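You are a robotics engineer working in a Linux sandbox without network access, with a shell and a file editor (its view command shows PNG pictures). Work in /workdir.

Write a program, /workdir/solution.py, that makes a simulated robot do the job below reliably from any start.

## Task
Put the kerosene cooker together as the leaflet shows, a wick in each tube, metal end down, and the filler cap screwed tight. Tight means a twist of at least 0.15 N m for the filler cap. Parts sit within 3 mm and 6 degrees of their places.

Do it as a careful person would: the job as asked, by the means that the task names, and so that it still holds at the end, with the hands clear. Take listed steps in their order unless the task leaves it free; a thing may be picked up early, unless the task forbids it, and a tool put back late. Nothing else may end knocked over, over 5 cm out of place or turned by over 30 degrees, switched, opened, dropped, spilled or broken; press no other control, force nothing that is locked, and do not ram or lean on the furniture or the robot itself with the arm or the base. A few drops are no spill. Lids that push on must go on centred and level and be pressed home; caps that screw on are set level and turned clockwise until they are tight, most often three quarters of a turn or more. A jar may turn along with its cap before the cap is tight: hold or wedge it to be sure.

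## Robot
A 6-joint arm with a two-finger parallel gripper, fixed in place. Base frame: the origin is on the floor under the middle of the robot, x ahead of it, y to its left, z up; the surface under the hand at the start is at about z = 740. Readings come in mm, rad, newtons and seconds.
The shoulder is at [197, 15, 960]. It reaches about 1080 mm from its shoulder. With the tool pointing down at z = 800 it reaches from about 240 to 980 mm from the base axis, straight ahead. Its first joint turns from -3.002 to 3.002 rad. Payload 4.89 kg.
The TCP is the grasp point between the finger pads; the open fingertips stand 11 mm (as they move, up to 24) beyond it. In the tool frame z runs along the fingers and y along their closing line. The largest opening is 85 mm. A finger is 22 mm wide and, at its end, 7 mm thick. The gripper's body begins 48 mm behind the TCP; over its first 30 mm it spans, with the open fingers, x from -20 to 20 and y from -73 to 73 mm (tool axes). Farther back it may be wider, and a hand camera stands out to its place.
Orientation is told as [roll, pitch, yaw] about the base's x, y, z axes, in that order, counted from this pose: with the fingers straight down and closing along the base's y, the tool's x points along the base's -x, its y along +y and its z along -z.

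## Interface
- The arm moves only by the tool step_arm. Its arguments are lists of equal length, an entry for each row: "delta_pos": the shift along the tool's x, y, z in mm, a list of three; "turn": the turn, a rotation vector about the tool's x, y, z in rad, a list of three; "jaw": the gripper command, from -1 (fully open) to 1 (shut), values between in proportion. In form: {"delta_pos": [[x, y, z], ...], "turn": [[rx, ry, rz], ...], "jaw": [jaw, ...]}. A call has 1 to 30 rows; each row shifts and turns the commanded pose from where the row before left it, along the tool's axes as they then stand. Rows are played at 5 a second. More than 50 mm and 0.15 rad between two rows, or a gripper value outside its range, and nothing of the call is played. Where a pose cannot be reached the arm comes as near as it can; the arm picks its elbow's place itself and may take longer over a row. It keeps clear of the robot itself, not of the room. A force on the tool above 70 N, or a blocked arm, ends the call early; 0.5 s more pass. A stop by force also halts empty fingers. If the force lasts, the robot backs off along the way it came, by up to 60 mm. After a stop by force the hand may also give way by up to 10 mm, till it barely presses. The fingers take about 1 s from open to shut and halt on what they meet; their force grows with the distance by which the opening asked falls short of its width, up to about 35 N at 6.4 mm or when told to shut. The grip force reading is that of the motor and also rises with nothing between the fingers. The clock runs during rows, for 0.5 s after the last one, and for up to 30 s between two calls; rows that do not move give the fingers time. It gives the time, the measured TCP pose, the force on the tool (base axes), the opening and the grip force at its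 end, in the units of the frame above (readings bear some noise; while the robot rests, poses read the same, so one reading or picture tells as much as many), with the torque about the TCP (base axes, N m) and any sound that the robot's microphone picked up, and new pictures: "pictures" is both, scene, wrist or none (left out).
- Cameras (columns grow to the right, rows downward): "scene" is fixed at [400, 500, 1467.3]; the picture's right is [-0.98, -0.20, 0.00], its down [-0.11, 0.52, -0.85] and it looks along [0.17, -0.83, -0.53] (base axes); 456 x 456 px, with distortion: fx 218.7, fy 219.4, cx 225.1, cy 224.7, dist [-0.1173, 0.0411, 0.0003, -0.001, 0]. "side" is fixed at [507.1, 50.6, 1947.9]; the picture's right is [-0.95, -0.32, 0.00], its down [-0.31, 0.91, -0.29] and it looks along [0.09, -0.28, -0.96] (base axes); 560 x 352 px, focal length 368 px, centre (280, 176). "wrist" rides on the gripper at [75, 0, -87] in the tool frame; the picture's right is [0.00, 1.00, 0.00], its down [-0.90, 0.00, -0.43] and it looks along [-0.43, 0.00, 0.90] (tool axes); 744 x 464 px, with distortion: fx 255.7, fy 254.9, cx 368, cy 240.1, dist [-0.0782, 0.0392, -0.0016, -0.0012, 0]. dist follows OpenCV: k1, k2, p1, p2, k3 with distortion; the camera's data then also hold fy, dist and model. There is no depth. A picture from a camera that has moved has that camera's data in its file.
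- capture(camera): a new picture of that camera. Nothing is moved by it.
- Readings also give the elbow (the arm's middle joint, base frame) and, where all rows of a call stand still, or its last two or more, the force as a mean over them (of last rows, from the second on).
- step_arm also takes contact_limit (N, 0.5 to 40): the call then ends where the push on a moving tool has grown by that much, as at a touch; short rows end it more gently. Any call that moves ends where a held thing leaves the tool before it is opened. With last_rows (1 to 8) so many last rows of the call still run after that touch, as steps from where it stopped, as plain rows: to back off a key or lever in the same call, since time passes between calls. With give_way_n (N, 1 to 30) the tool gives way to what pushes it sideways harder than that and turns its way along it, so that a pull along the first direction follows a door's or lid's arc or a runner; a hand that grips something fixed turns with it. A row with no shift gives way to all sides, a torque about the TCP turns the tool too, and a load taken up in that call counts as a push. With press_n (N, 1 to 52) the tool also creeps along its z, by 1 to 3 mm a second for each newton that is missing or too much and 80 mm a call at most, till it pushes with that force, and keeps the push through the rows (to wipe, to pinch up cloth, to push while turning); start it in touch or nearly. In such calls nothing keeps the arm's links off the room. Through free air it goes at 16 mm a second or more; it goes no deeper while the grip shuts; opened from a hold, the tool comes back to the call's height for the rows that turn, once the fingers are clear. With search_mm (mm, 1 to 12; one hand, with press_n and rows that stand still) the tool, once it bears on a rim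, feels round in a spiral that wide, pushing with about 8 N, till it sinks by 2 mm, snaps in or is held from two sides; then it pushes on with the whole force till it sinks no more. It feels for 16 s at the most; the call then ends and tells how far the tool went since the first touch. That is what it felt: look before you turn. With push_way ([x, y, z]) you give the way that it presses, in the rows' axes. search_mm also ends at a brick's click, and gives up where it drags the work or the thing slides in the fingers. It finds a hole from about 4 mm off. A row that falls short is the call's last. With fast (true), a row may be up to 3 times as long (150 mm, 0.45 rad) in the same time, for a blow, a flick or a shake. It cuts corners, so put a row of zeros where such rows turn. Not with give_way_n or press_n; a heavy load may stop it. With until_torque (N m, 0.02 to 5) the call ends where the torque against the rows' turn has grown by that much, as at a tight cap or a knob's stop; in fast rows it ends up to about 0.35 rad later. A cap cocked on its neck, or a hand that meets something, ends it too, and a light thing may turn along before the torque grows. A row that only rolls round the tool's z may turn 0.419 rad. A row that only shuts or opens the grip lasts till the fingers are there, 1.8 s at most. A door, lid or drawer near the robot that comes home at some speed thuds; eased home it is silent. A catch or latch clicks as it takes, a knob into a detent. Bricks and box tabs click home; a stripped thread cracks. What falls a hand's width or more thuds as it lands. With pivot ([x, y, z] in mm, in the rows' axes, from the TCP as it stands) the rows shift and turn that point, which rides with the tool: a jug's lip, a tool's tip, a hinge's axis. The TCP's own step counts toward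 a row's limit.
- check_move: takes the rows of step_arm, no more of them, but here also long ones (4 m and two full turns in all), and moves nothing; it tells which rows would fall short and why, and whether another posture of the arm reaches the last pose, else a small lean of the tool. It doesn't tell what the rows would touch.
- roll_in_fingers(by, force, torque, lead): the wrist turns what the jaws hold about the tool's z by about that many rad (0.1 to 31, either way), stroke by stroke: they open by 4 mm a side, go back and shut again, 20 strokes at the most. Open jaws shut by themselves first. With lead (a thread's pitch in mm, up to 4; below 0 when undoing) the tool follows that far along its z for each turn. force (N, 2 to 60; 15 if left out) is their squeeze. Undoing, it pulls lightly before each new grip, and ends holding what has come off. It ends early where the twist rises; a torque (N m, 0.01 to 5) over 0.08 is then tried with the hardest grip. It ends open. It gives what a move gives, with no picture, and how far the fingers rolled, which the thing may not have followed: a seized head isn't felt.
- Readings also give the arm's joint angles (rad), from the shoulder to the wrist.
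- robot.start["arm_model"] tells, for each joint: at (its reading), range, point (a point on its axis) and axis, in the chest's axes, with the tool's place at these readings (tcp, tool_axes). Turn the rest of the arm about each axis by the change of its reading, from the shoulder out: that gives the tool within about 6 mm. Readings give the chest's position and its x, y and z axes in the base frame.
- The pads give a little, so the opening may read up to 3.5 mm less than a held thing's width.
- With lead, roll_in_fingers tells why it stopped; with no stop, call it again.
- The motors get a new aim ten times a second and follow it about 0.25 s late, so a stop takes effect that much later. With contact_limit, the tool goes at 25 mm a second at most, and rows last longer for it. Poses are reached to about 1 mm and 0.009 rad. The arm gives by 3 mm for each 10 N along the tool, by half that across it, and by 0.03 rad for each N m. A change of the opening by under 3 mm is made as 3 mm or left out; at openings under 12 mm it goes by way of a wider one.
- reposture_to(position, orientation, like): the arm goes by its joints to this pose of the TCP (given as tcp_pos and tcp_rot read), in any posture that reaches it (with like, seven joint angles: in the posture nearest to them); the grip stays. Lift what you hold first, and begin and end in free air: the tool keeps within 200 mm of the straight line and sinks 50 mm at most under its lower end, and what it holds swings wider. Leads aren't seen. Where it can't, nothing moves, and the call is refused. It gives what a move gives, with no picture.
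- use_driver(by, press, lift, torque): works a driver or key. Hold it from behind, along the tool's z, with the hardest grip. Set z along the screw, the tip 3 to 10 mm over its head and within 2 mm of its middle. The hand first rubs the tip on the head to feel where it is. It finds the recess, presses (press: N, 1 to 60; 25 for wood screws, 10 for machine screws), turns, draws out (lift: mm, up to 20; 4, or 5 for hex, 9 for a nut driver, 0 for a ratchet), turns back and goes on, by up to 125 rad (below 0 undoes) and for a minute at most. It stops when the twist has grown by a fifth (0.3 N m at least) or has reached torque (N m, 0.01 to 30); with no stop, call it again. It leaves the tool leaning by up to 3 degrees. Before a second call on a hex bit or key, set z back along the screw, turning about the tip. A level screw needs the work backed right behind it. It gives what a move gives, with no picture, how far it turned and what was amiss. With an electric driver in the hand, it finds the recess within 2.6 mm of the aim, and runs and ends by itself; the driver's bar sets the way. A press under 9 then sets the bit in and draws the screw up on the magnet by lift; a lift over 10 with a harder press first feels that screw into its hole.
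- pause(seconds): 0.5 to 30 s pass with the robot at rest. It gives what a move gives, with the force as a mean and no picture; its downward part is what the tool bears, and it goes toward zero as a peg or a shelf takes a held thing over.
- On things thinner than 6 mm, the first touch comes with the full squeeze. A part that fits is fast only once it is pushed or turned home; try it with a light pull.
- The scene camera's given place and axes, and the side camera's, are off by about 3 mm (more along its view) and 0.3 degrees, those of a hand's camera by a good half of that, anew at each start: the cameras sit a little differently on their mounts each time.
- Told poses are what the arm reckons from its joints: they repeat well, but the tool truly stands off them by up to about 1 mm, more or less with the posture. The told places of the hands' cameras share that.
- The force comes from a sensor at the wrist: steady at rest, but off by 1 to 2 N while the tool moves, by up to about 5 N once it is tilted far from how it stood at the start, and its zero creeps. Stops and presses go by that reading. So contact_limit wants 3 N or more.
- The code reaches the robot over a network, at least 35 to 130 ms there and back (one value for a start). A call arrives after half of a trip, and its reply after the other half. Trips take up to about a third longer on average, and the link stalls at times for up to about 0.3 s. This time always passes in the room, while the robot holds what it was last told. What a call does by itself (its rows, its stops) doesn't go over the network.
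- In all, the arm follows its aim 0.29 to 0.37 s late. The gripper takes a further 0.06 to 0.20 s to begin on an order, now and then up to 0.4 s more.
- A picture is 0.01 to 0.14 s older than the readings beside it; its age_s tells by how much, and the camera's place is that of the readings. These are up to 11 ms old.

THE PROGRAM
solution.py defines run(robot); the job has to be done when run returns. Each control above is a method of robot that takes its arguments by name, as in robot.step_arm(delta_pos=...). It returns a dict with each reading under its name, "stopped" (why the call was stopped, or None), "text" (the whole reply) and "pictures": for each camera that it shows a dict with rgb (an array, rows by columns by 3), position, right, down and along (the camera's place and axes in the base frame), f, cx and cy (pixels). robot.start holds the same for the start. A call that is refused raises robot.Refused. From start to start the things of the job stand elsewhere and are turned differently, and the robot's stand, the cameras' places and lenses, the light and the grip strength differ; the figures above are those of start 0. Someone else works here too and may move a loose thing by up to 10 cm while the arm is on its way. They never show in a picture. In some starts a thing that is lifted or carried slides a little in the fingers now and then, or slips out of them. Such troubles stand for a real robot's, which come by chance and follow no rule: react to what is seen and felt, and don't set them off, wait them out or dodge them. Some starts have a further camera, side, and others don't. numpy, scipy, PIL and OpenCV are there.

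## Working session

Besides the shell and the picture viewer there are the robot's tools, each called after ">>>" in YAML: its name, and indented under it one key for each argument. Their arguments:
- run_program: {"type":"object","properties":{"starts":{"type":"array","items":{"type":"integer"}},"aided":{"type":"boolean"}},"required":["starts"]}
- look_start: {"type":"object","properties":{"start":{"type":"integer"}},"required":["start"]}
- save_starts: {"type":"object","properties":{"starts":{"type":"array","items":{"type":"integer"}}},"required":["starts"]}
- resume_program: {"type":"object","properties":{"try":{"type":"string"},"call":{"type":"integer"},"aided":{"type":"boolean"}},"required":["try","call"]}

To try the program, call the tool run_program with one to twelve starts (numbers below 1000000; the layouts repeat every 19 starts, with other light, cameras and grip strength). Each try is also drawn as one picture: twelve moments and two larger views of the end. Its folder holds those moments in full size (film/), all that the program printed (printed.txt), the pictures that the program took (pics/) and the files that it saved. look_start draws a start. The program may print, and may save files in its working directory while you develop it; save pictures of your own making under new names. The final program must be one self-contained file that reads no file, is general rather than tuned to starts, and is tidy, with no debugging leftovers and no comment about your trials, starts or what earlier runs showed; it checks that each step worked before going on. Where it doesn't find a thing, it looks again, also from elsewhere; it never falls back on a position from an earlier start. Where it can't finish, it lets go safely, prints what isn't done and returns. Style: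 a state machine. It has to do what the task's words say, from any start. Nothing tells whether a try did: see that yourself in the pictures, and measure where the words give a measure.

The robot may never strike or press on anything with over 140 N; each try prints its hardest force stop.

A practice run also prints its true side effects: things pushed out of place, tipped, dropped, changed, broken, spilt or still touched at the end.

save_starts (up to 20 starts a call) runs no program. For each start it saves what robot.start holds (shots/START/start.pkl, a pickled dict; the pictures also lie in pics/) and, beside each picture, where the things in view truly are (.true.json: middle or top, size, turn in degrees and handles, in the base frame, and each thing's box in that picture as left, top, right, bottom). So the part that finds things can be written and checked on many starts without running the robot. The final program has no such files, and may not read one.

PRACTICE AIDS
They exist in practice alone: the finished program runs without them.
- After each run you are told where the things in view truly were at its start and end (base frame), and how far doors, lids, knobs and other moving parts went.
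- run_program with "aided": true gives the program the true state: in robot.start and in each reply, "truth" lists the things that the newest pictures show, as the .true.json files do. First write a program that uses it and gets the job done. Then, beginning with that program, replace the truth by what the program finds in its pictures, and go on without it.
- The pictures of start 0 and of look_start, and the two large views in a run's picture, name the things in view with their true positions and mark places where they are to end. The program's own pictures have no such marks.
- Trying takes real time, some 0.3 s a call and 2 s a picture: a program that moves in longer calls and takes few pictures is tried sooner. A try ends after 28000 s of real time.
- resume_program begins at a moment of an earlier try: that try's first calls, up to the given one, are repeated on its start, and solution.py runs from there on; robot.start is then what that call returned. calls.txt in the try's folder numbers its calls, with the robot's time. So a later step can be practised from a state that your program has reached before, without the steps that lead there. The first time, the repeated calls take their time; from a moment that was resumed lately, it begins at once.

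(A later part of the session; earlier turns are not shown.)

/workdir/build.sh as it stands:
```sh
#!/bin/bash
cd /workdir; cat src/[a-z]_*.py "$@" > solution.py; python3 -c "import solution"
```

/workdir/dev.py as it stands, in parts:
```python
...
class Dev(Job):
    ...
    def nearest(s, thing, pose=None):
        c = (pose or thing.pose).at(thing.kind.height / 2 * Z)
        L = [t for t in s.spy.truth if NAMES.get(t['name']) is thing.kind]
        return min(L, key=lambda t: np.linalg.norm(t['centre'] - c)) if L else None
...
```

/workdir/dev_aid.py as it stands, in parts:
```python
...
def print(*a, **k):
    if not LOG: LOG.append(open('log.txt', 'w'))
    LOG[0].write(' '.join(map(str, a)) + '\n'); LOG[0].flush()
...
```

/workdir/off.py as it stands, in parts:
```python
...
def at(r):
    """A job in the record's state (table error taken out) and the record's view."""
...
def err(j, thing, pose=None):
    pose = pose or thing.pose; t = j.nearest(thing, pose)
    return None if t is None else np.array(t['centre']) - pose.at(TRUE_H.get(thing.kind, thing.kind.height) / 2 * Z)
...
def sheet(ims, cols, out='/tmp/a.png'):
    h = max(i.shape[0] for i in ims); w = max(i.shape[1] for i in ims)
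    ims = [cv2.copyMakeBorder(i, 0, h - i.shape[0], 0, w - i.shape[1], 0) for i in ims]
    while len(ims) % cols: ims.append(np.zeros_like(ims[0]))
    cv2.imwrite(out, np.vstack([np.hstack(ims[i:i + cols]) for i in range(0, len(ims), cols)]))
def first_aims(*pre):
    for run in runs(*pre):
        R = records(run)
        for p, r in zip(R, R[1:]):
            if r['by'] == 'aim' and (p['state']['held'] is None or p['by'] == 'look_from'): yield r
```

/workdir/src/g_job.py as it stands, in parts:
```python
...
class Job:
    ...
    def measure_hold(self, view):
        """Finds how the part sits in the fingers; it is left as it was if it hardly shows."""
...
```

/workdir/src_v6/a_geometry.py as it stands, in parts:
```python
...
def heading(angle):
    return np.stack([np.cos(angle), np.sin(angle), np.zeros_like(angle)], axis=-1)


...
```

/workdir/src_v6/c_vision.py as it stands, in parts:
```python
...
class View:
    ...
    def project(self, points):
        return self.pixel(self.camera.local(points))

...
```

```bash
cd /workdir && cat src/c_vision.py src/b_arm.py
```

```text
# ---------------------------------------------------------------- fitting outlines to pictures

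# How the colour changes across an edge, going outward; ANY takes a change of any kind.
ANY = np.zeros(3)
LIGHTER = np.full(3, 1 / 3)
REDDER = np.array([0.8, -0.8, 0.0])
YELLOWER = np.array([0.5, 0.5, -1.0])
PALER = np.array([-0.3, -0.3, 1.0])


class View:
    """A picture, its camera, and the hand as it stood in it."""

    def __init__(self, picture, mount, tool, opening):
        self.rgb = np.asarray(picture["rgb"], np.float32)
        axes = np.array([picture["right"], picture["down"], picture["along"]], float).T
        self.told = Pose(picture["position"], turn(turn_vector(axes)))
        self.camera = self.told * mount
        self.focal = np.array([picture["f"], picture.get("fy", picture["f"])])
        self.centre = np.array([picture["cx"], picture["cy"]])
        self.lens = np.array(picture.get("dist", np.zeros(5)), float)
        self.tool, self.opening = tool, opening
        self._smoothed = {}

    def pixel(self, q):
        """Where points given in the camera's frame appear."""
        depth = np.maximum(q[..., 2], 1.0)
        x, y = np.clip(q[..., 0] / depth, -3, 3), np.clip(q[..., 1] / depth, -3, 3)
        k1, k2, p1, p2, k3 = self.lens
        r2 = x * x + y * y
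        gain = 1 + r2 * (k1 + r2 * (k2 + r2 * k3))
        return np.stack([x * gain + 2 * p1 * x * y + p2 * (r2 + 2 * x * x),
                         y * gain + 2 * p2 * x * y + p1 * (r2 + 2 * y * y)], -1) * self.focal + self.centre

    def project(self, points):
        return self.pixel(self.camera.local(points))

    def sees(self, points, blockers=()):
        """Whether points are in the picture and hidden neither by the hand nor by blockers."""
        uv = self.project(points)
        size = np.array(self.rgb.shape[1::-1])
        clear = np.all((uv > 4) & (uv < size - 5), axis=-1)
        boxes = [(low - 1, high + 1) for low, high in hand_boxes(self.opening)]
        clear &= ~in_boxes(self.tool.local(self.camera.p), self.tool.local(points), boxes)
        for thing in blockers:
            clear &= ~in_drums(thing.pose.local(self.camera.p), thing.pose.local(points), thing.kind.drums)
        return clear

    def free_pixels(self):
        """1 where the picture shows something else than the hand, 0 elsewhere."""
        free = np.pad(np.ones(np.subtract(self.rgb.shape[:2], 8), np.uint8), 4)
        for low, high in hand_boxes(self.opening)[:-1]:
            cloud = np.stack(np.meshgrid(*np.linspace(low - 2, high + 2, 4).T), -1).reshape(-1, 3)
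            uv = np.clip(self.project(self.tool.at(cloud)), -2000, 2000).astype(np.int32)
            cv2.fillConvexPoly(free, cv2.convexHull(uv), 0)
        return free

    def colours(self, uv, blur=0.6):
        if blur not in self._smoothed:
            self._smoothed[blur] = cv2.GaussianBlur(self.rgb, (0, 0), blur)
        flat = uv.reshape(-1, 2).astype(np.float32)
        grid = np.pad(flat, ((0, -len(flat) % 512), (0, 0))).reshape(-1, 512, 2)
        values = cv2.remap(self._smoothed[blur], grid, None, cv2.INTER_LINEAR,
                           borderMode=cv2.BORDER_REPLICATE)
        return values.reshape(-1, 3)[:len(flat)].reshape(uv.shape[:-1] + (3,))

    def shades(self, points, blockers):
        """The colours of the points that are in sight; none unless most of them are."""
        seen = self.sees(points, blockers)
        return self.colours(self.project(points), 1.0)[seen & (seen.mean() > 0.6)]


class Sketch:
    """Collects the edges of a part that show from one eye point, in the part's frame."""

    def __init__(self, eye):
        self.eye = eye
        self.pieces = []

    def add(self, points, along, outward, tint, side=0):
        """side 1 keeps the edges of faces turned to the eye, -1 those of faces turned away."""
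        rows = np.stack(np.broadcast_arrays(points, along, outward, tint), axis=1)
        facing = ((self.eye - rows[:, 0]) * rows[:, 2]).sum(1)
        self.pieces.append(rows[side * facing >= 0])

    def rim(self, radius, z, tint, side=0, at=(0, 0, 0), count=18):
        angles = np.linspace(0, 2 * np.pi, int(np.clip(radius * 2.5, count, 120)), endpoint=False)
        out = heading(angles)
        self.add(np.add(at, z * Z) + radius * out, heading(angles + np.pi / 2), out, tint, side)

    def flanks(self, radius, bottom, top, tint, at=(0, 0, 0)):
        distance = apart(self.eye, at)
        if distance > radius + 12:
            heights = np.linspace(bottom, top, int(max(3, (top - bottom) / 3)))[:, None] * Z
            for sign in (-1, 1):
                out = heading(bearing(self.eye - at) + sign * np.arccos(radius / distance))
                self.add(heights + at + radius * out, Z, out, tint)

    def cylinder(self, radius, bottom, top, tint):
        """A cylinder about the axis, from whatever side."""
        self.flanks(radius, bottom + 1, top - 1, tint)
        angles = np.linspace(0, 2 * np.pi, int(np.clip(radius * 2.5, 18, 120)), endpoint=False)
        out, along = heading(angles), heading(angles + np.pi / 2)
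        for z, end in ((bottom, -Z), (top, Z)):
            sight = self.eye - z * Z - radius * out
            side_shows, end_shows = (sight * out).sum(1) > 0, sight @ end > 0
            for edge, change in ((side_shows ^ end_shows, tint), (side_shows & end_shows, ANY)):
                self.add(z * Z + radius * out[edge], along[edge], out[edge] + end, change)

    def line(self, start, end, outward, tint, side=0):
        count = int(max(3, np.linalg.norm(end - start) / 2.5))
        self.add(np.linspace(start, end, count), unit(end - start), outward, tint, side)


class Edges:
    """The visible edge points of a thing at a pose, as one view shows them."""

    def __init__(self, view, thing, pose, blockers=()):
        rows = thing.edges(pose, view.camera.p)
        rows = rows[view.sees(pose.at(rows[:, 0]), blockers)]
        self.view, self.local, self.tint = view, rows[:, 0], rows[:, 3]
        self.points = pose.at(self.local)
        self.uv = view.project(self.points)
        along, outward = (view.project(pose.at(self.local + 0.1 * rows[:, k])) - self.uv for k in (1, 2))
        self.along = unit(along + 1e-12)
        self.normal = self.along[:, ::-1] * [1, -1]
        self.normal *= np.where((outward * self.normal).sum(1) < 0, -1, 1)[:, None]

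    def contrast(self, change):
        """Colour changes (..., point, rgb) weighed by what each edge should show."""
        return np.where(self.tint.any(axis=1), (change * self.tint).sum(-1),
                        np.linalg.norm(change, axis=-1) / 1.7)

    def search(self, reach):
        """Offset (pixels, along the normal) and weight of the best edge near each point."""
        steps = np.arange(-reach - 1, reach + 1.01, 0.5)
        uv = self.uv + steps[:, None, None] * self.normal
        profile = sum(self.view.colours(uv + k * self.along) for k in (-0.8, 0, 0.8)) / 3
        slope, places = self.contrast(profile[2:] - profile[:-2]), steps[1:-1]
        peak = (slope[1:-1] >= slope[:-2]) & (slope[1:-1] >= slope[2:])
        nearness = np.exp(-0.5 * (places[1:-1, None] / reach) ** 2)
        best = np.argmax(peak * slope[1:-1] * nearness, axis=0)
        index = np.arange(len(best))
        a, b, c = (slope[best + k, index] for k in range(3))
        offset = places[best + 1] + 0.25 * np.clip((a - c) / np.minimum(a - 2 * b + c, -1e-6), -2, 2)
        return offset, peak[best, index] * np.clip((b - 2) / 8, 0, 1)

    def slopes(self):
        """Change of each point's offset with its place in the camera's frame."""
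        q = self.view.camera.local(self.points)
        return q, np.stack([((self.view.pixel(q + 0.01 * e) - self.uv) * self.normal).sum(1) / 0.01
                            for e in (X, Y, Z)], axis=1)


def scan(views, thing, pose, changes, blockers=(), blur=1.0):
    """Edge evidence, from 0 to 1, for a thing at pose shifted by each of changes."""
    total, count = np.zeros(len(changes)), 0
    for view in views:
        edges = Edges(view, thing, pose, blockers)
        if len(edges.uv):
            uv = view.project(edges.points + changes[:, None])
            across = edges.normal * max(1.0, blur)
            contrast = edges.contrast(view.colours(uv + across, blur) - view.colours(uv - across, blur))
            total += (contrast / (np.abs(contrast) + 12)).sum(1)
            count += len(edges.uv)
    return total / max(count, 8)


def shifts(radius, step, a=X, b=Y):
    line = np.arange(-(radius // step), radius // step + 1) * step
    i, j = (g.ravel() for g in np.meshgrid(line, line))
    keep = np.hypot(i, j) <= radius + 1e-6
    return i[keep, None] * a + j[keep, None] * b


class Fit:
    """Fits a thing's pose, and if asked the camera's mount, to the edges in some views.

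    slack is how far the pose may be off, as shifts along and turns about the axes of
    the frame about (the thing's own if left out).
    """

    def __init__(self, views, thing, pose, slack, blockers=(), reaches=(4, 3, 2, 1.5),
                 about=None, mount=None, mount_slack=(0,) * 6):
        about = about or pose
        self.pose, self.mount, self.quality, self.count = pose, mount, 0.0, 0
        self.spread = np.array(slack, float)
        prior = 1 / np.maximum(np.concatenate([slack, mount_slack]), 1e-6) ** 2
        change = np.zeros(12)
        for reach in reaches:
            rows, offsets, weights = [], [], []
            for view in views:
                edges = Edges(view, thing, self.pose, blockers)
                if len(edges.uv):
                    q, by_camera = edges.slopes()
                    by_part = by_camera @ view.camera.R.T @ about.R
                    rows.append(np.hstack([by_part, np.cross(about.local(edges.points), by_part),
                                           -by_camera, -np.cross(q, by_camera)]))
                    offset, weight = edges.search(reach)
                    offsets.append(offset)
                    weights.append(weight)
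            if not rows:
                return
            rows, offsets, weights = np.vstack(rows), np.concatenate(offsets), np.concatenate(weights)
            step = np.zeros(12)
            for _ in range(6):
                trust = weights / (1 + ((offsets - rows @ step) / (0.35 * reach)) ** 2)
                normal = (rows.T * trust) @ rows + np.diag(prior)
                step = np.linalg.solve(normal, (rows.T * trust) @ offsets - prior * change)
            change += step
            moved = about * Pose(change[:3], turn(change[3:6])) * about.inv() * pose
            self.pose = Pose(moved.p, turn(turn_vector(moved.R)))
            if mount is not None:
                self.mount = mount * Pose(change[6:9], turn(change[9:]))
                for view in views:
                    view.camera = view.told * self.mount
        self.count = len(weights)
        agreeing = weights * (np.abs(offsets - rows @ step) < 0.9)
        self.quality = agreeing.sum() / max(self.count, 20 * len(views))
        self.spread = np.sqrt(np.diag(np.linalg.inv(normal)))[:6]


# ---------------------------------------------------------------- arm and hand

FULL_OPENING = 85.0
CAMERA_IN_TOOL = np.array([75.0, 0.0, -87.0])
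POSITION_STEP, ANGLE_STEP = 1.0, 0.009
STILL = (np.zeros(3), np.zeros(3))

# The distance from shoulder to wrist, the angles of the first and last joint, points on the wrist.
Posture = namedtuple("Posture", "span first roll wrist")


def tip_reach(opening):
    """How far the fingertips stand beyond the TCP."""
    return 24.2 - 13.2 * (max(opening - 10, 0) / 75) ** 2.2


def hand_boxes(opening):
    """The fingers, their links and the palm as boxes in the tool frame."""
    half, tip = opening / 2, tip_reach(opening)
    right = [((-11, half, tip - 14), (11, half + 8, tip)),
             ((-11, half, tip - 38), (11, half + 13, tip - 14)),
             ((-15, half, tip - 58), (15, half + 31, tip - 38)),
             ((-20, 0, -85), (20, max(half + 31, 62), tip - 58))]
    left = [((a[0], -b[1], a[2]), (b[0], -a[1], b[2])) for a, b in right]
    palm = [((-38, -45, -200), (38, 45, -66))]
    return [(np.array(a, float), np.array(b, float)) for a, b in right + left + palm]


def hand_points(opening):
    """Points on the hand and its camera, in the tool frame."""
    camera = (np.array([40.0, -32, -125]), np.array([100.0, 32, -70]))
    clouds = []
    for low, high in hand_boxes(opening) + [camera]:
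        axes = [np.linspace(a, b, int((b - a) / 13) + 2) for a, b in zip(low, high)]
        cloud = np.stack(np.meshgrid(*axes), -1).reshape(-1, 3)
        clouds.append(cloud[np.isclose(cloud, low).any(1) | np.isclose(cloud, high).any(1)])
    return np.vstack(clouds)


class Arm:
    """Moves the tool to absolute poses and keeps the newest readings."""

    def __init__(self, robot):
        self.robot = robot
        self.let_slip = False
        self._read(robot.start)
        self.aim = self.pose
        self.opening = self.width if self.reply["grasp_force"] < 10 else 0.0
        self._measure_links(robot.start["arm_model"], robot.start["chest position"])

    def _measure_links(self, model, chest):
        joints, across = np.array(model["point"]), np.array(model["axis"][1])
        self.hub = joints[0] + chest
        self.offset = abs((joints[6] - joints[0]) @ across)
        self.length = sum(np.linalg.norm(np.cross(joints[b] - joints[a], across))
                          for a, b in ((1, 3), (3, 4)))
        self.wrist_link = np.linalg.norm(joints[6] - joints[5]) / np.sqrt(2)
        self.tool_link = np.linalg.norm(np.cross(model["tcp"] - joints[5], model["axis"][5]))
        self.roll_range = model["range"][6][1]

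    def _read(self, reply):
        self.reply = reply
        self.pose = Pose(reply["tcp_pos"],
                         Rotation.from_euler("xyz", reply["tcp_rot"]).as_matrix() @ TOOL_DOWN)
        self.width = reply["grip_width"]
        self.force = np.array(reply["ft_force"], float)
        self.torque = np.array(reply["torque"], float)
        self.stopped = reply["stopped"] or next((key for key in reply if "out of reach" in key), "")
        self.let_slip |= "left the tool" in self.stopped

    def posture(self, pose):
        along = pose.R[:, 2]
        wrist = pose.p - self.tool_link * along - self.hub
        first = bearing(wrist) - np.arcsin(min(1, self.offset / np.hypot(*wrist[:2])))
        across = heading(first + np.pi / 2)
        link = unit(np.cross(across, along))
        span = wrist + self.wrist_link * link - self.offset * across
        roll = np.arctan2(along @ np.cross(link, pose.R[:, 0]), link @ pose.R[:, 0])
        return Posture(np.linalg.norm(span), first, roll, [self.hub + span + k * across for k in (-25, 30, 85, 134)])

    def reaches(self, pose, spare=8.0, roll_spare=0.15):
        span, first, roll, _ = self.posture(pose)
        return 250 < span < self.length - spare and abs(first) < 1.8 and abs(roll) < self.roll_range - roll_spare

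    def outward(self, p):
        """The yaw at which the last joint is in the middle of its range, for a place."""
        return bearing(p - self.hub) - np.arcsin(min(1, self.offset / apart(p, self.hub)))

    def play(self, rows, **options):
        """Plays rows of (shift, turn) in tool axes; False if they were stopped."""
        jaw = float(np.clip(1 - 2 * self.opening / FULL_OPENING, -1, 1))
        for first in range(0, len(rows), 30):
            batch = rows[first:first + 30]
            self._read(self.robot.step_arm(delta_pos=[list(map(float, row[0])) for row in batch],
                                           turn=[list(map(float, row[1])) for row in batch],
                                           jaw=[jaw] * len(batch), **options))
            for shift, spin in batch:
                self.aim = self.aim * Pose(shift, turn(spin))
            if self.stopped or "press_n" in options or "give_way_n" in options:
                self.aim = self.pose
            if self.stopped:
                return False
        return True

    def line(self, start, goal, step=40.0, angle=0.13):
        """Poses along the straight line, rolling the way that the last joint can go."""
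        roll = self.posture(start).roll - self.posture(goal).roll
        tip = swing(start.R[:, 2], goal.R[:, 2])
        spin = turn_vector((tip @ start.R).T @ goal.R)[2]
        spin -= 2 * np.pi * np.round((spin + roll) / (2 * np.pi))
        tip = turn_vector(tip)
        count = int(max(1, np.ceil(np.linalg.norm(goal.p - start.p) / step),
                        np.ceil(np.hypot(spin, np.linalg.norm(tip)) / angle)))
        return [Pose(start.p + t * (goal.p - start.p), turn(t * tip) @ start.R @ turn(Z * t * spin))
                for t in np.linspace(0, 1, count + 1)[1:]]

    def move(self, *goals, step=40.0, angle=0.13, rest=1, **options):
        poses = [self.aim]
        for goal in goals:
            poses += self.line(poses[-1], goal, step, angle)
        steps = [a.inv() * b for a, b in zip(poses, poses[1:])]
        return self.play([(s.p, turn_vector(s.R)) for s in steps] + [STILL] * rest, **options)

    def settle(self, goal, point=(0, 0, 0)):
        """Brings a point of the tool to the motors' nearest step to where goal has it."""
        point = np.array(point, float)
        for _ in range(3):
            spin = turn_vector(goal.R @ self.pose.R.T)
            spin = np.round(spin / ANGLE_STEP / 1.3) * ANGLE_STEP
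            shift = goal.at(point) - self.pose.p - turn(spin) @ self.pose.R @ point
            shift = np.round(shift / POSITION_STEP / 1.15) * POSITION_STEP
            if not (shift[:2].any() or spin.any() or abs(shift[2]) > 1):
                break
            if np.linalg.norm(shift) > 20 or np.linalg.norm(spin) > 0.1:
                return False
            aim = self.aim
            if not self.play([(aim.R.T @ shift, aim.R.T @ spin), STILL]):
                return False
            self.aim = goal
        return True

    def feel(self, shift, limit=4.0, step=4.0):
        """Moves by a shift in base axes until something pushes back; True if it did."""
        return not self.move(self.aim.shifted(shift), step=step, rest=0, contact_limit=limit)

    def feel_round(self):
        """Presses down and feels in a spiral for the hole that the held part has missed."""
        self.play([STILL] * 3, press_n=8, search_mm=5, push_way=list(self.pose.R.T @ -Z))

    def grip(self, opening):
        self.opening, self.let_slip = opening, False
        self.play([STILL] * 2)

    def roll(self, **options):
        """Turns what is between the fingers, stroke by stroke; tells by how much."""
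        self._read(self.robot.roll_in_fingers(**options))
        self.aim = self.pose
        return abs(self.reply["fingers rolled"])

    def picture(self):
        return self.robot.capture(camera="wrist")["pictures"]["wrist"]
```

```bash
cd /workdir && cat src/e_bench.py src/f_search.py
```

```text
# ---------------------------------------------------------------- the bench and moves over it

WRIST_RADIUS = 55.0
STANDOFF = 45.0     # from this far off, a leaning hand goes for a fallen part along its fingers
AWKWARD = 100.0     # the cost of a grip from which the wrist may brush a leg
HOOK_PLAY = 8.0


def spun(pose, kind):
    """The poses in which a part looks the same as in this one."""
    return [pose * upright(np.zeros(3), 2 * np.pi * k / kind.turns) for k in range(kind.turns)]


def hover_over(kind, grip):
    """How far the hand stands over its grip while it looks at the part."""
    return kind.height + 20 - grip.at(tip_reach(kind.width) * Z)[2]


class Bench:
    """Where everything stands, and the choice of grips and ways that keep clear of it."""

    def __init__(self, arm):
        self.arm, self.things, self.tank = arm, [], None
        self.ground = None      # the outline of where things stood: there the table is sure to be

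    def mark_ground(self):
        points = np.vstack([t.pose.at(t.kind.points()) for t in self.things])
        self.ground = cv2.convexHull(points[:, :2].astype(np.float32))

    def on_ground(self, place):
        return cv2.pointPolygonTest(self.ground, tuple(place[:2]), True) > 30

    def others(self, thing):
        return [t for t in self.things if t is not thing and t.base is not thing]

    def loose(self, kind):
        return [t for t in self.things if t.kind is kind and t.base is not self.tank]

    def top(self, things):
        return max([t.pose.p[2] + t.kind.height for t in things] + [TABLE])

    def hover(self, part, seat):
        """The height over its seat at which a part is clear of all that the tank carries."""
        top = self.top([self.tank] + self.tank.riders)
        return max(part.kind.entry + 14, top + 10 - self.tank.pose.at(seat.p)[2])

    def gaps(self, tools, cloud, without):
        """For each tool pose, the distance of the cloud and the wrist from each thing."""
        points = np.array([tool.at(cloud) for tool in tools])
        wrists = np.array([self.arm.posture(tool).wrist for tool in tools])
        gaps = [np.minimum((points[..., 2] + 12 * (cloud[:, 2] > -30)).min(1),
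                           wrists[..., 2].min(1) - WRIST_RADIUS) - TABLE]
        for thing in self.others(without):
            near = apart(points, thing.pose.p) < thing.kind.radius + 45 + 160 * thing.pose.tilt
            hand = np.full(near.shape, 45.0)
            hand[near] = from_drums(thing.pose.local(points[near]), thing.kind.drums)
            wrist = from_drums(thing.pose.local(wrists), thing.kind.drums) - WRIST_RADIUS
            gaps.append(np.minimum(hand.min(1), wrist.min(1)))
        return np.array(gaps).T

    def costs(self, tools, part, held, opening, least_rise):
        """How awkward each tool pose is, and the way up from it with the part in hand."""
        costs, hand = np.full(len(tools), np.inf), hand_points(opening)
        able = [k for k, tool in enumerate(tools)
                if self.arm.reaches(tool) and self.arm.reaches(tool.shifted(least_rise * Z))]
        if able:
            load = np.vstack([hand, held.at(part.kind.points())])
            gaps = self.gaps([tools[k] for k in able], hand, part)
            gaps = np.minimum(gaps, self.gaps([tools[k].shifted(least_rise * Z) for k in able], hand, part))
            ways = [self.way_up(tools[k], self.safe_height(tools[k], load, part)) for k in able]
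            for share in (0.15, 0.4, 0.7):
                poses = [low.shifted(share * (top.p - low.p)) for low, top in ways]
                gaps = np.minimum(gaps, self.gaps(poses, load, part))
            rolls = np.array([self.arm.posture(tools[k]).roll for k in able])
            costs[able] = (np.maximum(20 - gaps, 0) ** 2).sum(1) + 6 * rolls ** 2
        return costs

    def seat_costs(self, part, seats, held):
        """How awkward it is to set a held part into each of these seats (tank frame)."""
        kind = part.kind
        tools = [self.tank.pose * seat * held.inv() for seat in seats]
        costs = self.costs(tools, part, held, kind.release, kind.entry + 14)
        if kind is LEG:
            mouth = self.tank.pose.at(seats[0].p + (kind.entry + 1) * Z) + 12 * heading(np.arange(6.0))
            for k, tool in enumerate(tools):
                eye = tool.at(CAMERA_IN_TOOL) + kind.entry * Z
                costs[k] += 100 * any(in_drums(t.pose.local(eye), t.pose.local(mouth), t.kind.drums).any()
                                      for t in self.others(part))
        return costs

    def choose_grip(self, part, seat):
        """The grip that best suits both places, as (cost, the part's pose for it, grip).

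        Where there is none, the pose only tells whether the part itself is within reach.
        """
        kind, best = part.kind, (np.inf, None, None)
        poses, seats = spun(part.pose, kind), spun(seat, kind)
        for lean, grip in kind.grips():
            if 100 * abs(lean) < best[0]:
                take = self.costs([pose * grip for pose in poses], part, grip.inv(), kind.opening,
                                  hover_over(kind, grip))
                cost = 100 * abs(lean) + take.min() + self.seat_costs(part, seats, grip.inv()).min()
                if cost < best[0] or (best[1] is None and take.min() < np.inf):
                    best = cost, poses[take.argmin()], grip
        return best

    def free_places(self, part, count=5):
        """Some places on the table with much room round them, at a handy distance."""
        places = np.array([p for p in [*self.arm.hub[:2], TABLE] + shifts(850, 25) if self.on_ground(p)])
        merit = np.min([apart(places, t.middle) - t.kind.radius for t in self.others(part)], axis=0)
        merit -= 0.2 * np.abs(apart(places, self.arm.hub) - 620)
        for _ in range(count):
            place = places[merit.argmax()]
            merit[apart(places, place) < 80] = -np.inf
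            yield place

    def turning_costs(self, part, poses, grip):
        """How awkward it is to come and go along the fingers to a grip on a part at these poses."""
        hand, costs = hand_points(part.kind.opening), np.full(len(poses), np.inf)
        for k, pose in enumerate(poses):
            tools = [pose * grip * Pose(-back * Z) for back in (0, STANDOFF)]
            if all(self.arm.reaches(tool.shifted(20 * Z)) for tool in tools):
                gaps = self.gaps(tools + [tools[1].shifted(rise * Z) for rise in (40, 90)], hand, part).min(0)
                if gaps.min() > 1:
                    costs[k] = (np.maximum(20 - gaps, 0) ** 2).sum() + 6 * self.arm.posture(tools[0]).roll ** 2
        return costs

    def way_to_turn(self, part):
        """The next step in standing a fallen part up: its pose for it, the grip, and its pose after."""
        kind, tilt, yaws = part.kind, part.pose.tilt, np.arange(8) * np.pi / 4
        poses = [kind.resting(tilt, part.middle, yaw) for yaw in yaws] if tilt > 2.5 else [part.pose]
        places, best = list(self.free_places(part)), (np.inf, None)
        for grip, new_tilt in kind.turning_grips(tilt):
            take = self.turning_costs(part, poses, grip) + 900 * (new_tilt == tilt)
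            if take.min() < best[0]:
                rests = [kind.resting(new_tilt, place, yaw) for place in places for yaw in yaws]
                put = take.min() + self.turning_costs(part, rests, grip)
                if new_tilt:
                    put += np.min([self.turning_costs(part, rests, again) + 400 * (last == new_tilt)
                                   for again, last in kind.turning_grips(new_tilt) if last < tilt], axis=0)
                if put.min() < best[0]:
                    best = put.min(), (poses[take.argmin()], grip, rests[put.argmin()])
        return best[1]

    def over_neck(self):
        """The upright tool that turns the cap, with its last joint wound back; None if out of reach."""
        place = self.tank.pose * CAP.seats[0].shifted(1.5 * Z)
        tools = [pose * next(CAP.grips())[1] for pose in spun(place, CAP)]
        tool = min(tools, key=lambda t: abs(self.arm.posture(t).roll + 2.7))
        return tool if self.arm.reaches(tool.shifted(25 * Z)) else None

    def awkwardness(self, thing):
        """How hard it is to work at the tank, or to take the top ring once the legs are in."""
        distance = apart(thing.pose.p, self.arm.hub)
        if thing is self.tank:
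            return 10 * distance * (distance > self.arm.length + self.arm.wrist_link - 125)
        later = Bench(self.arm)
        later.tank = self.tank
        later.things = ([t for t in self.others(thing) if t.kind is not LEG]
                        + [Thing(LEG, self.tank.pose * seat) for seat in LEG.seats])
        return min(later.choose_grip(thing, RING.seats[0])[0], 10 * distance)

    def pulls(self, thing):
        """Shifts toward the robot, shortest first, that keep a thing among the others but clear of them."""
        inward = bearing(self.arm.hub - thing.pose.p)
        points = np.vstack([t.pose.at(t.kind.points()) for t in self.others(thing)])
        for length in (25, 45, 70, 100, 130):
            for aside in (0, 0.3, -0.3, 0.6, -0.6, 0.9, -0.9, 1.2, -1.2):
                pull = length * heading(inward + aside)
                gaps = [apart(points, thing.pose.p + k * pull).min() - thing.kind.radius for k in (0, 0.5, 1)]
                if min(gaps[1:]) > min(gaps[0] - 1, 12) and self.on_ground(thing.pose.p + pull):
                    yield pull

    def hooks(self, thing, pull):
        """Tool poses and openings with the fingers behind the ring's rim, or round a socket of the tank."""
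        if thing is self.tank:
            tips = max(thing.pose.at(SOCKETS), key=lambda p: p @ pull) - 10 * Z
            for lean in (0, 0.25, 0.5):
                axes = pointing(bearing(thing.pose.p - tips), lean)
                yield Pose(tips - axes[:, 2] * tip_reach(20), axes), 40
        else:
            rim = thing.pose.p + (113 - HOOK_PLAY) * unit(pull)
            for opening, side in product((FULL_OPENING, 55, 28), (-1, 1)):
                tips = rim + opening / 2 * unit(pull) + 10 * Z
                yield Pose(tips + tip_reach(opening) * Z, pointing(bearing(pull) + side * np.pi / 2)), opening
            for lean in (0.2, 0.4, 0.6):
                axes = pointing(bearing(-pull), lean)
                corner = rim - 11 * np.tan(lean) * unit(pull) + 7 * Z
                yield Pose(corner - axes @ (11, 0, tip_reach(16)), axes), 16

    def way_to_draw(self, thing):
        """The shortest pull that makes a thing handy, else the one that helps most; None if none helps.

        It comes with the tool's pose and opening for it.
        """
        if thing.kind not in (RING, TANK) or thing.perched:
            return None
        start, best = thing.pose, (self.awkwardness(thing), None)
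        for pull in self.pulls(thing):
            if best[0] < AWKWARD:
                break
            hooks = [(tool, opening) for tool, opening in self.hooks(thing, pull)
                     if self.arm.reaches(tool.shifted(20 * Z))
                     and self.gaps([tool, tool.shifted(pull)], hand_points(opening), thing).min() > 4]
            if hooks:
                thing.place(start.shifted(0.8 * pull))
                cost = self.awkwardness(thing)
                thing.place(start)
                if cost < max(AWKWARD, best[0] - AWKWARD):
                    best = cost, (pull, *hooks[0])
        return best[1]

    def safe_height(self, tool, cloud, without):
        """The tool's height at which the cloud passes over everything."""
        return self.top(self.others(without)) + 25 - (cloud @ tool.R.T)[:, 2].min()

    def within_reach(self, tool):
        """The tool pose, drawn in toward the robot as far as the arm's length demands."""
        inward = -heading(bearing(tool.p - self.arm.hub))
        for _ in range(30):
            excess = self.arm.posture(tool).span - (self.arm.length - 9)
            if excess <= 0:
                break
            tool = tool.shifted((excess + 1) * inward)
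        return tool

    def way_up(self, tool, z):
        """Two waypoints from a tool pose to the height z: straight up, then inward if need be."""
        low, top = tool, Pose([*tool.p[:2], max(z, tool.p[2])], tool.R)
        if self.arm.reaches(top, roll_spare=0):
            return top, top
        for rise in (64, 64, 64, 32, 16, 8, 4):
            if self.arm.reaches(low.shifted(rise * Z), roll_spare=0):
                low = low.shifted(rise * Z)
        return low, self.within_reach(top)


# ---------------------------------------------------------------- searching the table

CELL = 2.0


class Chart:
    """The edges that several views show, laid out on level planes over a patch of table."""

    def __init__(self, views, low, high):
        self.views = views
        self.free = [view.free_pixels() for view in views]
        axes = [a + CELL * np.arange(np.ceil((b - a) / CELL / 8) * 8) for a, b in zip(low[:2], high)]
        self.cells = np.stack(np.meshgrid(*axes, [TABLE]), -1)[:, :, 0]

    def _slopes(self, z):
        """For each view, the colour's slope in each cell, as x + iy, and the view's weight there."""
        size = self.cells.shape[1::-1]
        knots = cv2.resize(self.cells, (size[0] // 4, size[1] // 4)) + z * Z
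        for view, free in zip(self.views, self.free):
            uv = cv2.resize(view.project(knots).astype(np.float32), size)
            steep = unit(view.camera.p - knots)[..., 2].astype(np.float32)
            weight = cv2.resize(steep ** 4, size) * cv2.remap(free, uv, None, cv2.INTER_NEAREST)
            left, top, width, height = cv2.boundingRect(np.uint8(weight > 0.02))
            if width:
                patch = np.s_[top:top + height, left:left + width]
                rgb = cv2.GaussianBlur(view.colours(uv[patch]), (0, 0), 0.8)
                dx, dy = (cv2.Sobel(rgb, -1, k, 1 - k, scale=0.25) for k in (1, 0))
                yield patch, dx + 1j * dy, weight[patch]

    def _fields(self, keys):
        """Edge strength and direction for each (height, tint); for ANY the angle is doubled."""
        fields = {key: np.zeros(self.cells.shape[:2], np.complex64) for key in keys}
        for z in {z for z, _ in fields}:
            tints = [tint for height, tint in fields if height == z]
            weights = np.full(self.cells.shape[:2], 0.4, np.float32)
            for patch, slope, weight in self._slopes(z):
                weights[patch] += weight
                for tint in tints:
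                    if any(tint):
                        tinted = slope @ np.float32(tint)
                        edge = tinted / (np.abs(tinted) + 8)
                    else:
                        edge = (slope ** 2).sum(-1) / ((np.abs(slope) ** 2).sum(-1) + 200)
                    fields[z, tint][patch] += weight * edge
            for tint in tints:
                fields[z, tint] /= weights
        return fields

    def _evidence(self, thing, tilt, yaws):
        """For each yaw, a map of how well the edges agree with the thing resting in each cell."""
        rest = thing.kind.resting(tilt, np.zeros(3), 0.0).shifted(-TABLE * Z)
        rows = thing.edges(rest, 1e5 * Z)
        rows[:, :3] = rows[:, :3] @ rest.R.T
        rows[:, 0] += rest.p
        rows = rows[np.abs(rows[:, 1, 2]) < 0.7]
        points, along, out = (rows[:, k, 0] + 1j * rows[:, k, 1] for k in range(3))
        normals = 1j * along / np.abs(along) * np.sign((out / along).imag)
        keys = [(3 * round(row[0, 2] / 3), tuple(row[3])) for row in rows]
        fields = self._fields(keys)
        for yaw in yaws:
            places, outward = points * np.exp(1j * yaw), normals * np.exp(1j * yaw)
            half = int(np.abs(places).max() / CELL) + 2
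            i, j = (np.round(part / CELL).astype(int) + half for part in (places.imag, places.real))
            total = 0
            for (z, tint), field in fields.items():
                these = np.array([key == (z, tint) for key in keys])
                kernel = np.zeros((2 * half + 1,) * 2, np.complex64)
                np.add.at(kernel, (i[these], j[these]), outward[these] ** (1 if any(tint) else 2))
                for part in (np.real, np.imag):
                    total += cv2.filter2D(part(field).copy(), -1, part(kernel).copy(),
                                          borderType=cv2.BORDER_CONSTANT)
            yield yaw, total / len(rows)

    def candidates(self, thing, tilt, others, count=2):
        """The likeliest poses of a thing in the room that the others leave."""
        kind, yaws = thing.kind, [0.0]
        if kind.oblong or 0 < tilt < np.pi:
            yaws = np.arange(0, np.pi * (1 if kind.oblong else 2), 0.09 if kind.oblong else 9 / max(kind.height, 36))
        best, best_yaw = np.full(self.cells.shape[:2], -1.0), np.zeros(self.cells.shape[:2])
        for yaw, evidence in self._evidence(thing, tilt, yaws):
            best_yaw[evidence > best] = yaw
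            best = np.maximum(best, evidence)
        footing = min(kind.drums[0][1], kind.height / 2) if tilt else kind.drums[0][1]
        for other in others:
            for at, radius, bottom, _, bore in other.kind.drums:
                if bottom == 0 and (footing > 20 or other.kind not in (RING, GRATE)):
                    best[apart(self.cells, other.pose.at([*at, 0])) < radius + max(footing - 8, 0)] = -1
        for _ in range(count):
            peak = np.unravel_index(best.argmax(), best.shape)
            yield best[peak], kind.resting(tilt, self.cells[peak], best_yaw[peak])
            best[apart(self.cells, self.cells[peak]) < 20] = -1

    def leads(self, thing, others, tilts=(0.0,)):
        """Pairs of likeness and pose for the places where the thing may be, the likeliest first."""
        fits = [(evidence, self._refine(thing, pose, others))
                for tilt in tilts for evidence, pose in self.candidates(thing, tilt, others)]
        leads, middle = [], thing.kind.height / 2 * Z
        for evidence, fit in sorted(fits, key=lambda pair: -pair[0] * pair[1].quality):
            if all(apart(fit.pose.at(middle), pose.at(middle)) > 15 for _, pose in leads):
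                leads.append((evidence * fit.quality, fit.pose))
        return leads

    def find(self, thing, others):
        """The upright thing's pose, or None if nothing on the patch looks enough like it."""
        likeness, pose = self.leads(thing, others)[0]
        return pose if likeness > thing.kind.likeness else None

    def _refine(self, thing, pose, others):
        kind = thing.kind
        middle = pose.at(kind.height / 2 * Z)
        views = sorted(self.views, key=lambda v: apart(v.camera.p, middle) + 400 * ~v.sees(middle))[:4]
        if kind.turns < ROUND and not kind.oblong:
            pose = best_turn(views[:3], thing, pose)
        return fit_on_table(views, thing, pose, others, shifts(5, 1))


def fit_on_table(views, thing, pose, others, changes):
    """Fits a thing that rests near a pose, shifted by one of changes and perhaps turned a little."""
    kind = thing.kind
    pose = pose.shifted(changes[scan(views, thing, pose, changes, others).argmax()])
    turns = kind.turns < ROUND or abs(pose.R[2, 2]) < 0.5
    about, sway = (Pose(pose.at(kind.height / 2 * Z)), 0.0) if pose.tumbled else (pose, kind.sway)
    return Fit(views, thing, pose, (3, 3, 0, sway, sway, 0.05 * turns), others, (3, 2, 1.5), about)


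def how_it_lies(views, thing, lead, others):
    """The best fit among all the ways in which a part can rest at about the place of a lead."""
    kind, middle = thing.kind, lead.at(thing.kind.height / 2 * Z)
    changes = shifts(26, 1.5)
    fits = [fit_on_table(views, thing, lead, others, shifts(6, 1))]
    for tilt in thing.tilts:
        yaws = [0.0]
        if 0 < tilt < np.pi:
            yaw = max(np.arange(0, 2 * np.pi, 0.2) + lead.yaw, key=lambda yaw: scan(
                views, thing, kind.resting(tilt, middle, yaw), changes[::3], others, blur=2.0).max())
            yaws = [yaw, yaw + np.pi]
        fits += [fit_on_table(views, thing, kind.resting(tilt, middle, yaw), others, changes) for yaw in yaws]

    def merit(fit):
        if not (thing.handled or fit.pose.tumbled):
            return 1.6 * fit.quality
        votes = [v for view in views for v in kind.ends(view, kind, fit.pose, others)] if kind.ends else []
        return fit.quality * (1 + 0.6 * np.clip(votes or 0, -1, 1).mean()) + 0.03 * (fit is fits[0])

    return max(fits, key=merit)


def fit_perched(views, thing, pose, others, span):
    """Fits a part that rests on other things, perhaps aslant, within span of a pose."""
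    kind = thing.kind
    step = 1.5 + kind.radius / 40
    changes = np.vstack([shifts(span, step) + z * Z for z in np.arange(-2, min(kind.entry, 45) + 12, 1.5 * step)])
    starts = []
    for slant in shifts(0.24, 0.12):
        start = Pose(pose.p, turn(slant) @ pose.R)
        evidence = np.concatenate([scan(views, thing, start, some, others, blur=step)
                                   for some in np.array_split(changes, len(changes) // 1000 + 1)])
        starts.append((evidence.max(), start.shifted(changes[evidence.argmax()])))
    fits = []
    for _, start in sorted(starts, key=lambda pair: -pair[0])[:4]:
        start = Fit(views, thing, start, (4, 4, 4, 0.1, 0.1, 0), others, (9, 6, 4, 3)).pose
        if kind.turns < ROUND:
            start = best_turn(views, thing, start)
        fits.append(Fit(views, thing, start, (2, 2, 2, 0.05, 0.05, 0.05 * (kind.turns < ROUND)), others))
    return max(fits, key=lambda fit: fit.quality)


def gapes(views, thing, others):
    """Whether the hole that a part should fill is seen to be open."""
    hole = Thing(Kind("hole", lambda sketch: sketch.rim(*thing.kind.mouth), []))
    return bool(thing.kind.mouth) and scan(views, hole, thing.pose, shifts(0.5, 0.5), others).max() > 0.42


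def in_place(thing, fit):
    """Whether a fit shows a part where it is meant to sit."""
    off = thing.pose.inv() * fit.pose
    return fit.quality > thing.kind.shows and np.linalg.norm(off.p) < 3 and off.tilt < 0.05


def best_turn(views, thing, pose):
    """The pose, turned about its axis to agree best with the views."""
    half = np.pi / thing.kind.turns
    poses = [pose * upright(np.zeros(3), yaw) for yaw in np.arange(-half, half, 0.05)]
    return max(poses, key=lambda p: scan(views, thing, p, shifts(2, 2)).max())
```

```bash
cd /workdir && grep -n "leg\|in hand\|confirm\|lowered" runs/027_start155/log.txt | sed -n '60,120p' | cut -c1-220
```

```text
198: 280  617.6 lowered p [ 708.  -130.3  963.2] F [0.4 0.  1.3] w 13.5 g 30.3 off [ 0.   1.4 33.4]
199: 281  617.6 in hand q 0.74 n 111 sx 0.4 d [ 0.5 -0.5 -0.1] r [0.3 0.1 0.1] | true-fit [ -0.6  -6.8 -15.4] tilt 2 (0.2) z [815.0, 971.0]
201: 281  617.6 confirm p [ 708.  -130.3  963.2] F [0.4 0.  1.3] w 13.5 g 30.3 off [-0.   0.9 33.4] tilt 0.18
202: 281  617.6 !! the leg did not go in p [ 708.  -130.3  963.2] F [0.4 0.  1.3] w 13.5 g 30.3
203: 283  619.1 in hand q 0.75 n 111 sx 0.4 d [ 0.2 -0.6 -0.1] r [ 0.1  0.1 -0.1] | true-fit [ -1.2  -6.8 -15.3] tilt 2 (0.3) z [823.0, 979.0]
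205: 285  621.2 in hand q 0.78 n 110 sx 0.4 d [ 1.4  0.5 -0.2] r [-0.1  0.7 -0.1] | true-fit [ -1.2  -5.9 -15. ] tilt 3 (0.8) z [804.0, 961.0]
207: 289  626.3 lowered p [ 706.1 -129.9  945.6] F [-0.3 -0.1  0.7] w 13.5 g 29.5 off [-0.1  0.1 16. ]
208: 290  627.6 lowered p [ 706.2 -129.9  945.5] F [ 0.1 -0.2  1.2] w 13.5 g 30.1 off [-0.1  0.3 15.9]
210: 292  644.9 in hand q 0.77 n 108 sx 0.4 d [ 1.  -2.8 -0.3] r [ 1.3  0.7 -0.2] | true-fit [ -1.3  -5.8 -14. ] tilt 3 (2.2) z [797.0, 954.0]
212: 292  644.9 confirm p [ 711.6 -128.2  943.3] F [-4.7  1.   9.7] w 13.9 g 30.0 off [-3.5  0.4 14.1] tilt 2.21
213: 292  644.9 !! the leg did not go in p [ 711.6 -128.2  943.3] F [-4.7  1.   9.7] w 13.9 g 30.0
214: 294  646.6 in hand q 0.78 n 106 sx 0.4 d [0.6 1.1 0.2] r [-0.4 -0.8 -0.1] | true-fit [ -1.3  -7.3 -17.3] tilt 3 (1.7) z [806.0, 964.0]
216: 299  651.5 in hand q 0.72 n 107 sx 0.4 d [ 2.1 -0.5 -0.2] r [0.1 0.8 0.2] | true-fit [ -0.7  -7.2 -17.8] tilt 4 (1.1) z [802.0, 959.0]
218: 303  656.6 lowered p [ 707.  -131.3  943.4] F [-1.7  0.5  0.4] w 13.9 g 29.6 off [ 0.8  0.2 17.9]
219: 304  658.0 lowered p [ 707.  -131.4  943.4] F [-1.7  0.3  1. ] w 13.9 g 29.5 off [ 0.9 -0.5 17.8]
220: 305  658.0 in hand q 0.68 n 117 sx 0.4 d [ 2.7  0.9 -0.2] r [-0.5  1.  -0. ] | true-fit [ -0.1  -7.6 -17. ] tilt 4 (0.8) z [797.0, 954.0]
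222: 305  658.0 confirm p [ 707.  -131.4  943.4] F [-1.7  0.3  1. ] w 13.9 g 29.5 off [-2.4  0.3 18.1] tilt 0.75
223: 305  658.0 !! the leg did not go in p [ 707.  -131.4  943.4] F [-1.7  0.3  1. ] w 13.9 g 29.5
224: 307  659.6 in hand q 0.67 n 111 sx 0.4 d [-0.1 -0.4  0.1] r [0.2 0.1 0. ] | true-fit [ -0.1  -7.8 -17.5] tilt 4 (0.8) z [810.0, 968.0]
226: 309  661.3 in hand q 0.72 n 109 sx 0.4 d [-0.8  0.3  0.2] r [ 0.  -0.4 -0.1] | true-fit [ -0.7  -8.  -17.4] tilt 3 (0.4) z [802.0, 960.0]
228: 312  665.1 lowered p [ 707.  -128.7  943.6] F [-1.3 -0.1  0.8] w 13.9 g 30.1 off [-3.3  1.  18. ]
229: 313  666.5 lowered p [ 707.1 -128.9  943.6] F [-1.5  0.1  1.1] w 13.9 g 29.4 off [-3.3  0.3 18. ]
231: 315  683.7 in hand q 0.70 n 106 sx 0.4 d [-3.   1.5 -0.2] r [-0.6  0.  -0.1] | true-fit [ -0.5  -5.6 -15.4] tilt 2 (1.6) z [797.0, 954.0]
233: 315  683.7 confirm p [ 703.4 -125.3  940.7] F [-0.8 -1.1  8.1] w 13.9 g 29.7 off [-3.3  0.5 15.4] tilt 1.63
234: 315  683.7 !! the leg did not go in p [ 703.4 -125.3  940.7] F [-0.8 -1.1  8.1] w 13.9 g 29.7
235: 317  685.6 in hand q 0.68 n 106 sx 0.4 d [-0.7  0.1  0.1] r [ 0.  -0.8 -0.2] | true-fit [ -1.   -5.9 -15.1] tilt 2 (1.8) z [810.0, 967.0]
237: 321  689.6 in hand q 0.70 n 110 sx 0.4 d [ 4.8  0.3 -0.3] r [-0.1  1.1  0.1] | true-fit [ -1.5  -6.1 -15.5] tilt 4 (1.2) z [804.0, 962.0]
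239: 324  693.7 lowered p [ 706.8 -134.6  941.1] F [1.1 0.4 0.5] w 13.9 g 29.4 off [ 2.3  0.2 15.8]
240: 325  694.9 lowered p [ 707.  -134.6  941.1] F [0.8 0.5 0.7] w 13.9 g 29.8 off [ 2.3  0.1 15.8]
242: 327  712.2 in hand q 0.72 n 111 sx 0.4 d [ 0.4  1.8 -0.2] r [-0.9  0.3  0.1] | true-fit [ -0.8  -6.5 -14. ] tilt 2 (1.1) z [797.0, 954.0]
244: 327  712.2 confirm p [ 704.4 -129.9  939.1] F [ 0.9 -0.6  5.9] w 13.9 g 30.4 off [-3.3 -0.  14. ] tilt 1.11
245: 327  712.2 !! the leg did not go in p [ 704.4 -129.9  939.1] F [ 0.9 -0.6  5.9] w 13.9 g 30.4
246: 329  713.9 in hand q 0.66 n 106 sx 0.4 d [ 0.6 -0.6 -0.1] r [ 0.3  0.3 -0. ] | true-fit [ -1.4  -7.  -17.8] tilt 2 (1.1) z [807.0, 964.0]
248: 334  718.9 in hand q 0.62 n 122 sx 0.4 d [ 2.8 -0.1 -0.2] r [-0.6  0.1  0. ] | true-fit [ -0.3  -8.6 -17.2] tilt 3 (0.7) z [802.0, 959.0]
250: 338  723.7 lowered p [ 709.8 -134.8  939.4] F [-1.1  0.9 -2.5] w 13.9 g 29.6 off [ 1.1  2.1 18.2]
251: 339  725.0 lowered p [ 709.9 -134.8  939.4] F [-0.7  0.8  0.7] w 13.9 g 29.6 off [ 1.4  2.7 18.2]
252: 340  725.0 in hand q 0.59 n 119 sx 0.4 d [ 3.9 -0.9 -0.6] r [ 0.2  1.4 -0.1] | true-fit [ -0.8  -9.4 -17.6] tilt 5 (1.0) z [797.0, 955.0]
254: 340  725.0 confirm p [ 709.9 -134.8  939.4] F [-0.7  0.8  0.7] w 13.9 g 29.6 off [-2.6  1.9 18.7] tilt 1.03
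255: 340  725.0 !! the leg did not go in p [ 709.9 -134.8  939.4] F [-0.7  0.8  0.7] w 13.9 g 29.6
256: 342  726.7 in hand q 0.65 n 128 sx 0.3 d [0.3 0.2 0.3] r [ 0.1 -0.7 -0.1] | true-fit [ -0.9 -10.3 -17.7] tilt 5 (0.3) z [810.0, 968.0]
258: 347  731.6 in hand q 0.64 n 128 sx 0.3 d [ 2.1  2.6 -0.5] r [-1.   0.9  0.7] | true-fit [ -0.5 -10.2 -18.2] tilt 6 (1.4) z [801.0, 960.0]
260: 351  736.2 lowered p [ 707.8 -137.5  942.9] F [ 5.1  1.3 -3.6] w 13.9 g 29.5 off [ 0.8 -0.6 21.9]
261: 352  737.7 lowered p [ 707.4 -137.6  940.9] F [ 2.9  1.5 -2.6] w 13.9 g 29.8 off [ 1.4  0.5 19.8]
262: 353  737.7 in hand q 0.66 n 127 sx 0.3 d [ 2.2  0.5 -0.4] r [-0.4  0.8  0.2] | true-fit [ -1.1  -9.8 -18.1] tilt 7 (1.1) z [798.0, 956.0]
264: 353  737.7 confirm p [ 707.4 -137.6  940.9] F [ 2.9  1.5 -2.6] w 13.9 g 29.8 off [-1.2  1.2 20.1] tilt 1.1
265: 353  737.7 !! the leg did not go in p [ 707.4 -137.6  940.9] F [ 2.9  1.5 -2.6] w 13.9 g 29.8
271: 381  821.4 in hand q 0.49 n 122 sx 0.3 d [ 0.3 -5.1 -0.1] r [ 2.   0.4 -1.3] | true-fit [  9.6   4.9 -21.7] tilt 6 (2.2) z [941.0, 1099.0]
```

```bash
cd /workdir && ./build.sh dev.py && cat > t_pin.py <<'EOF'
from off import *
rs = [r for r in first_aims('027', '021') if r['state']['things'][r['state']['part']][0] == 'leg']
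print(len(rs))
ims = []
for r in rs[:5] + [r for r in rs if r['run'].endswith('155')] + rs[-4:]:
    j, v = at(r)
    t = j.nearest(j.part)
    j.measure_hold(v)
    print(r['run'], r['n'], 'lean %.2f' % np.arccos(-j.arm.pose.R[2, 2]), err(j, j.part) @ j.arm.pose.R, t['tilt'])
    uv = v.project(j.part.pose.at([0, 0, 145.0]))
    s = 6
    im = (255 * (v.rgb[..., ::-1] / 255) ** (1 / 1.4)).astype(np.uint8)
    x0, y0 = int(uv[0] - 28), int(uv[1] - 45)
    im = cv2.resize(im[max(y0,0):y0 + 75, x0:x0 + 56], None, fx=s, fy=s, interpolation=cv2.INTER_CUBIC)
    for z, rad in ((142, 6.5), (150, 4), (156, 1)):
        for p in v.project(j.part.pose.at(rad * heading(np.linspace(0, 6.28, 14)) + z * Z)):
            cv2.circle(im, tuple(((p + .5 - [x0, max(y0,0)]) * s).astype(int)), 1, (0, 255, 0), -1)
    ims.append(im)
sheet(ims, 5)
EOF
python3 t_pin.py
```

```text
48
027_start149 295 lean 0.24 [ 1.2  0.4 -0.2] 0
027_start149 316 lean 0.01 [ 1.6 -1.  -0.1] 0
027_start149 338 lean 0.25 [-1.1  0.2  0.1] 1
027_start150 297 lean 0.01 [ 2.4 -1.   0.3] 0
027_start150 322 lean 0.00 [ 2.2 -0.4  0.3] 0
027_start155 255 lean 0.01 [ 0.3 -1.3 -0. ] 0
027_start155 277 lean 0.00 [-7.1 -1.8 15. ] 0
027_start155 381 lean 0.08 [-9.  -0.4 22.5] 6
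021_start106 319 lean 0.25 [-1.1 -1.4 -0. ] 0
021_start107 280 lean 0.01 [2.1 1.5 0.5] 1
021_start107 299 lean 0.26 [-0.7  0.1  0.5] 2
021_start107 318 lean 0.25 [0.6 2.4 0.7] 0
```

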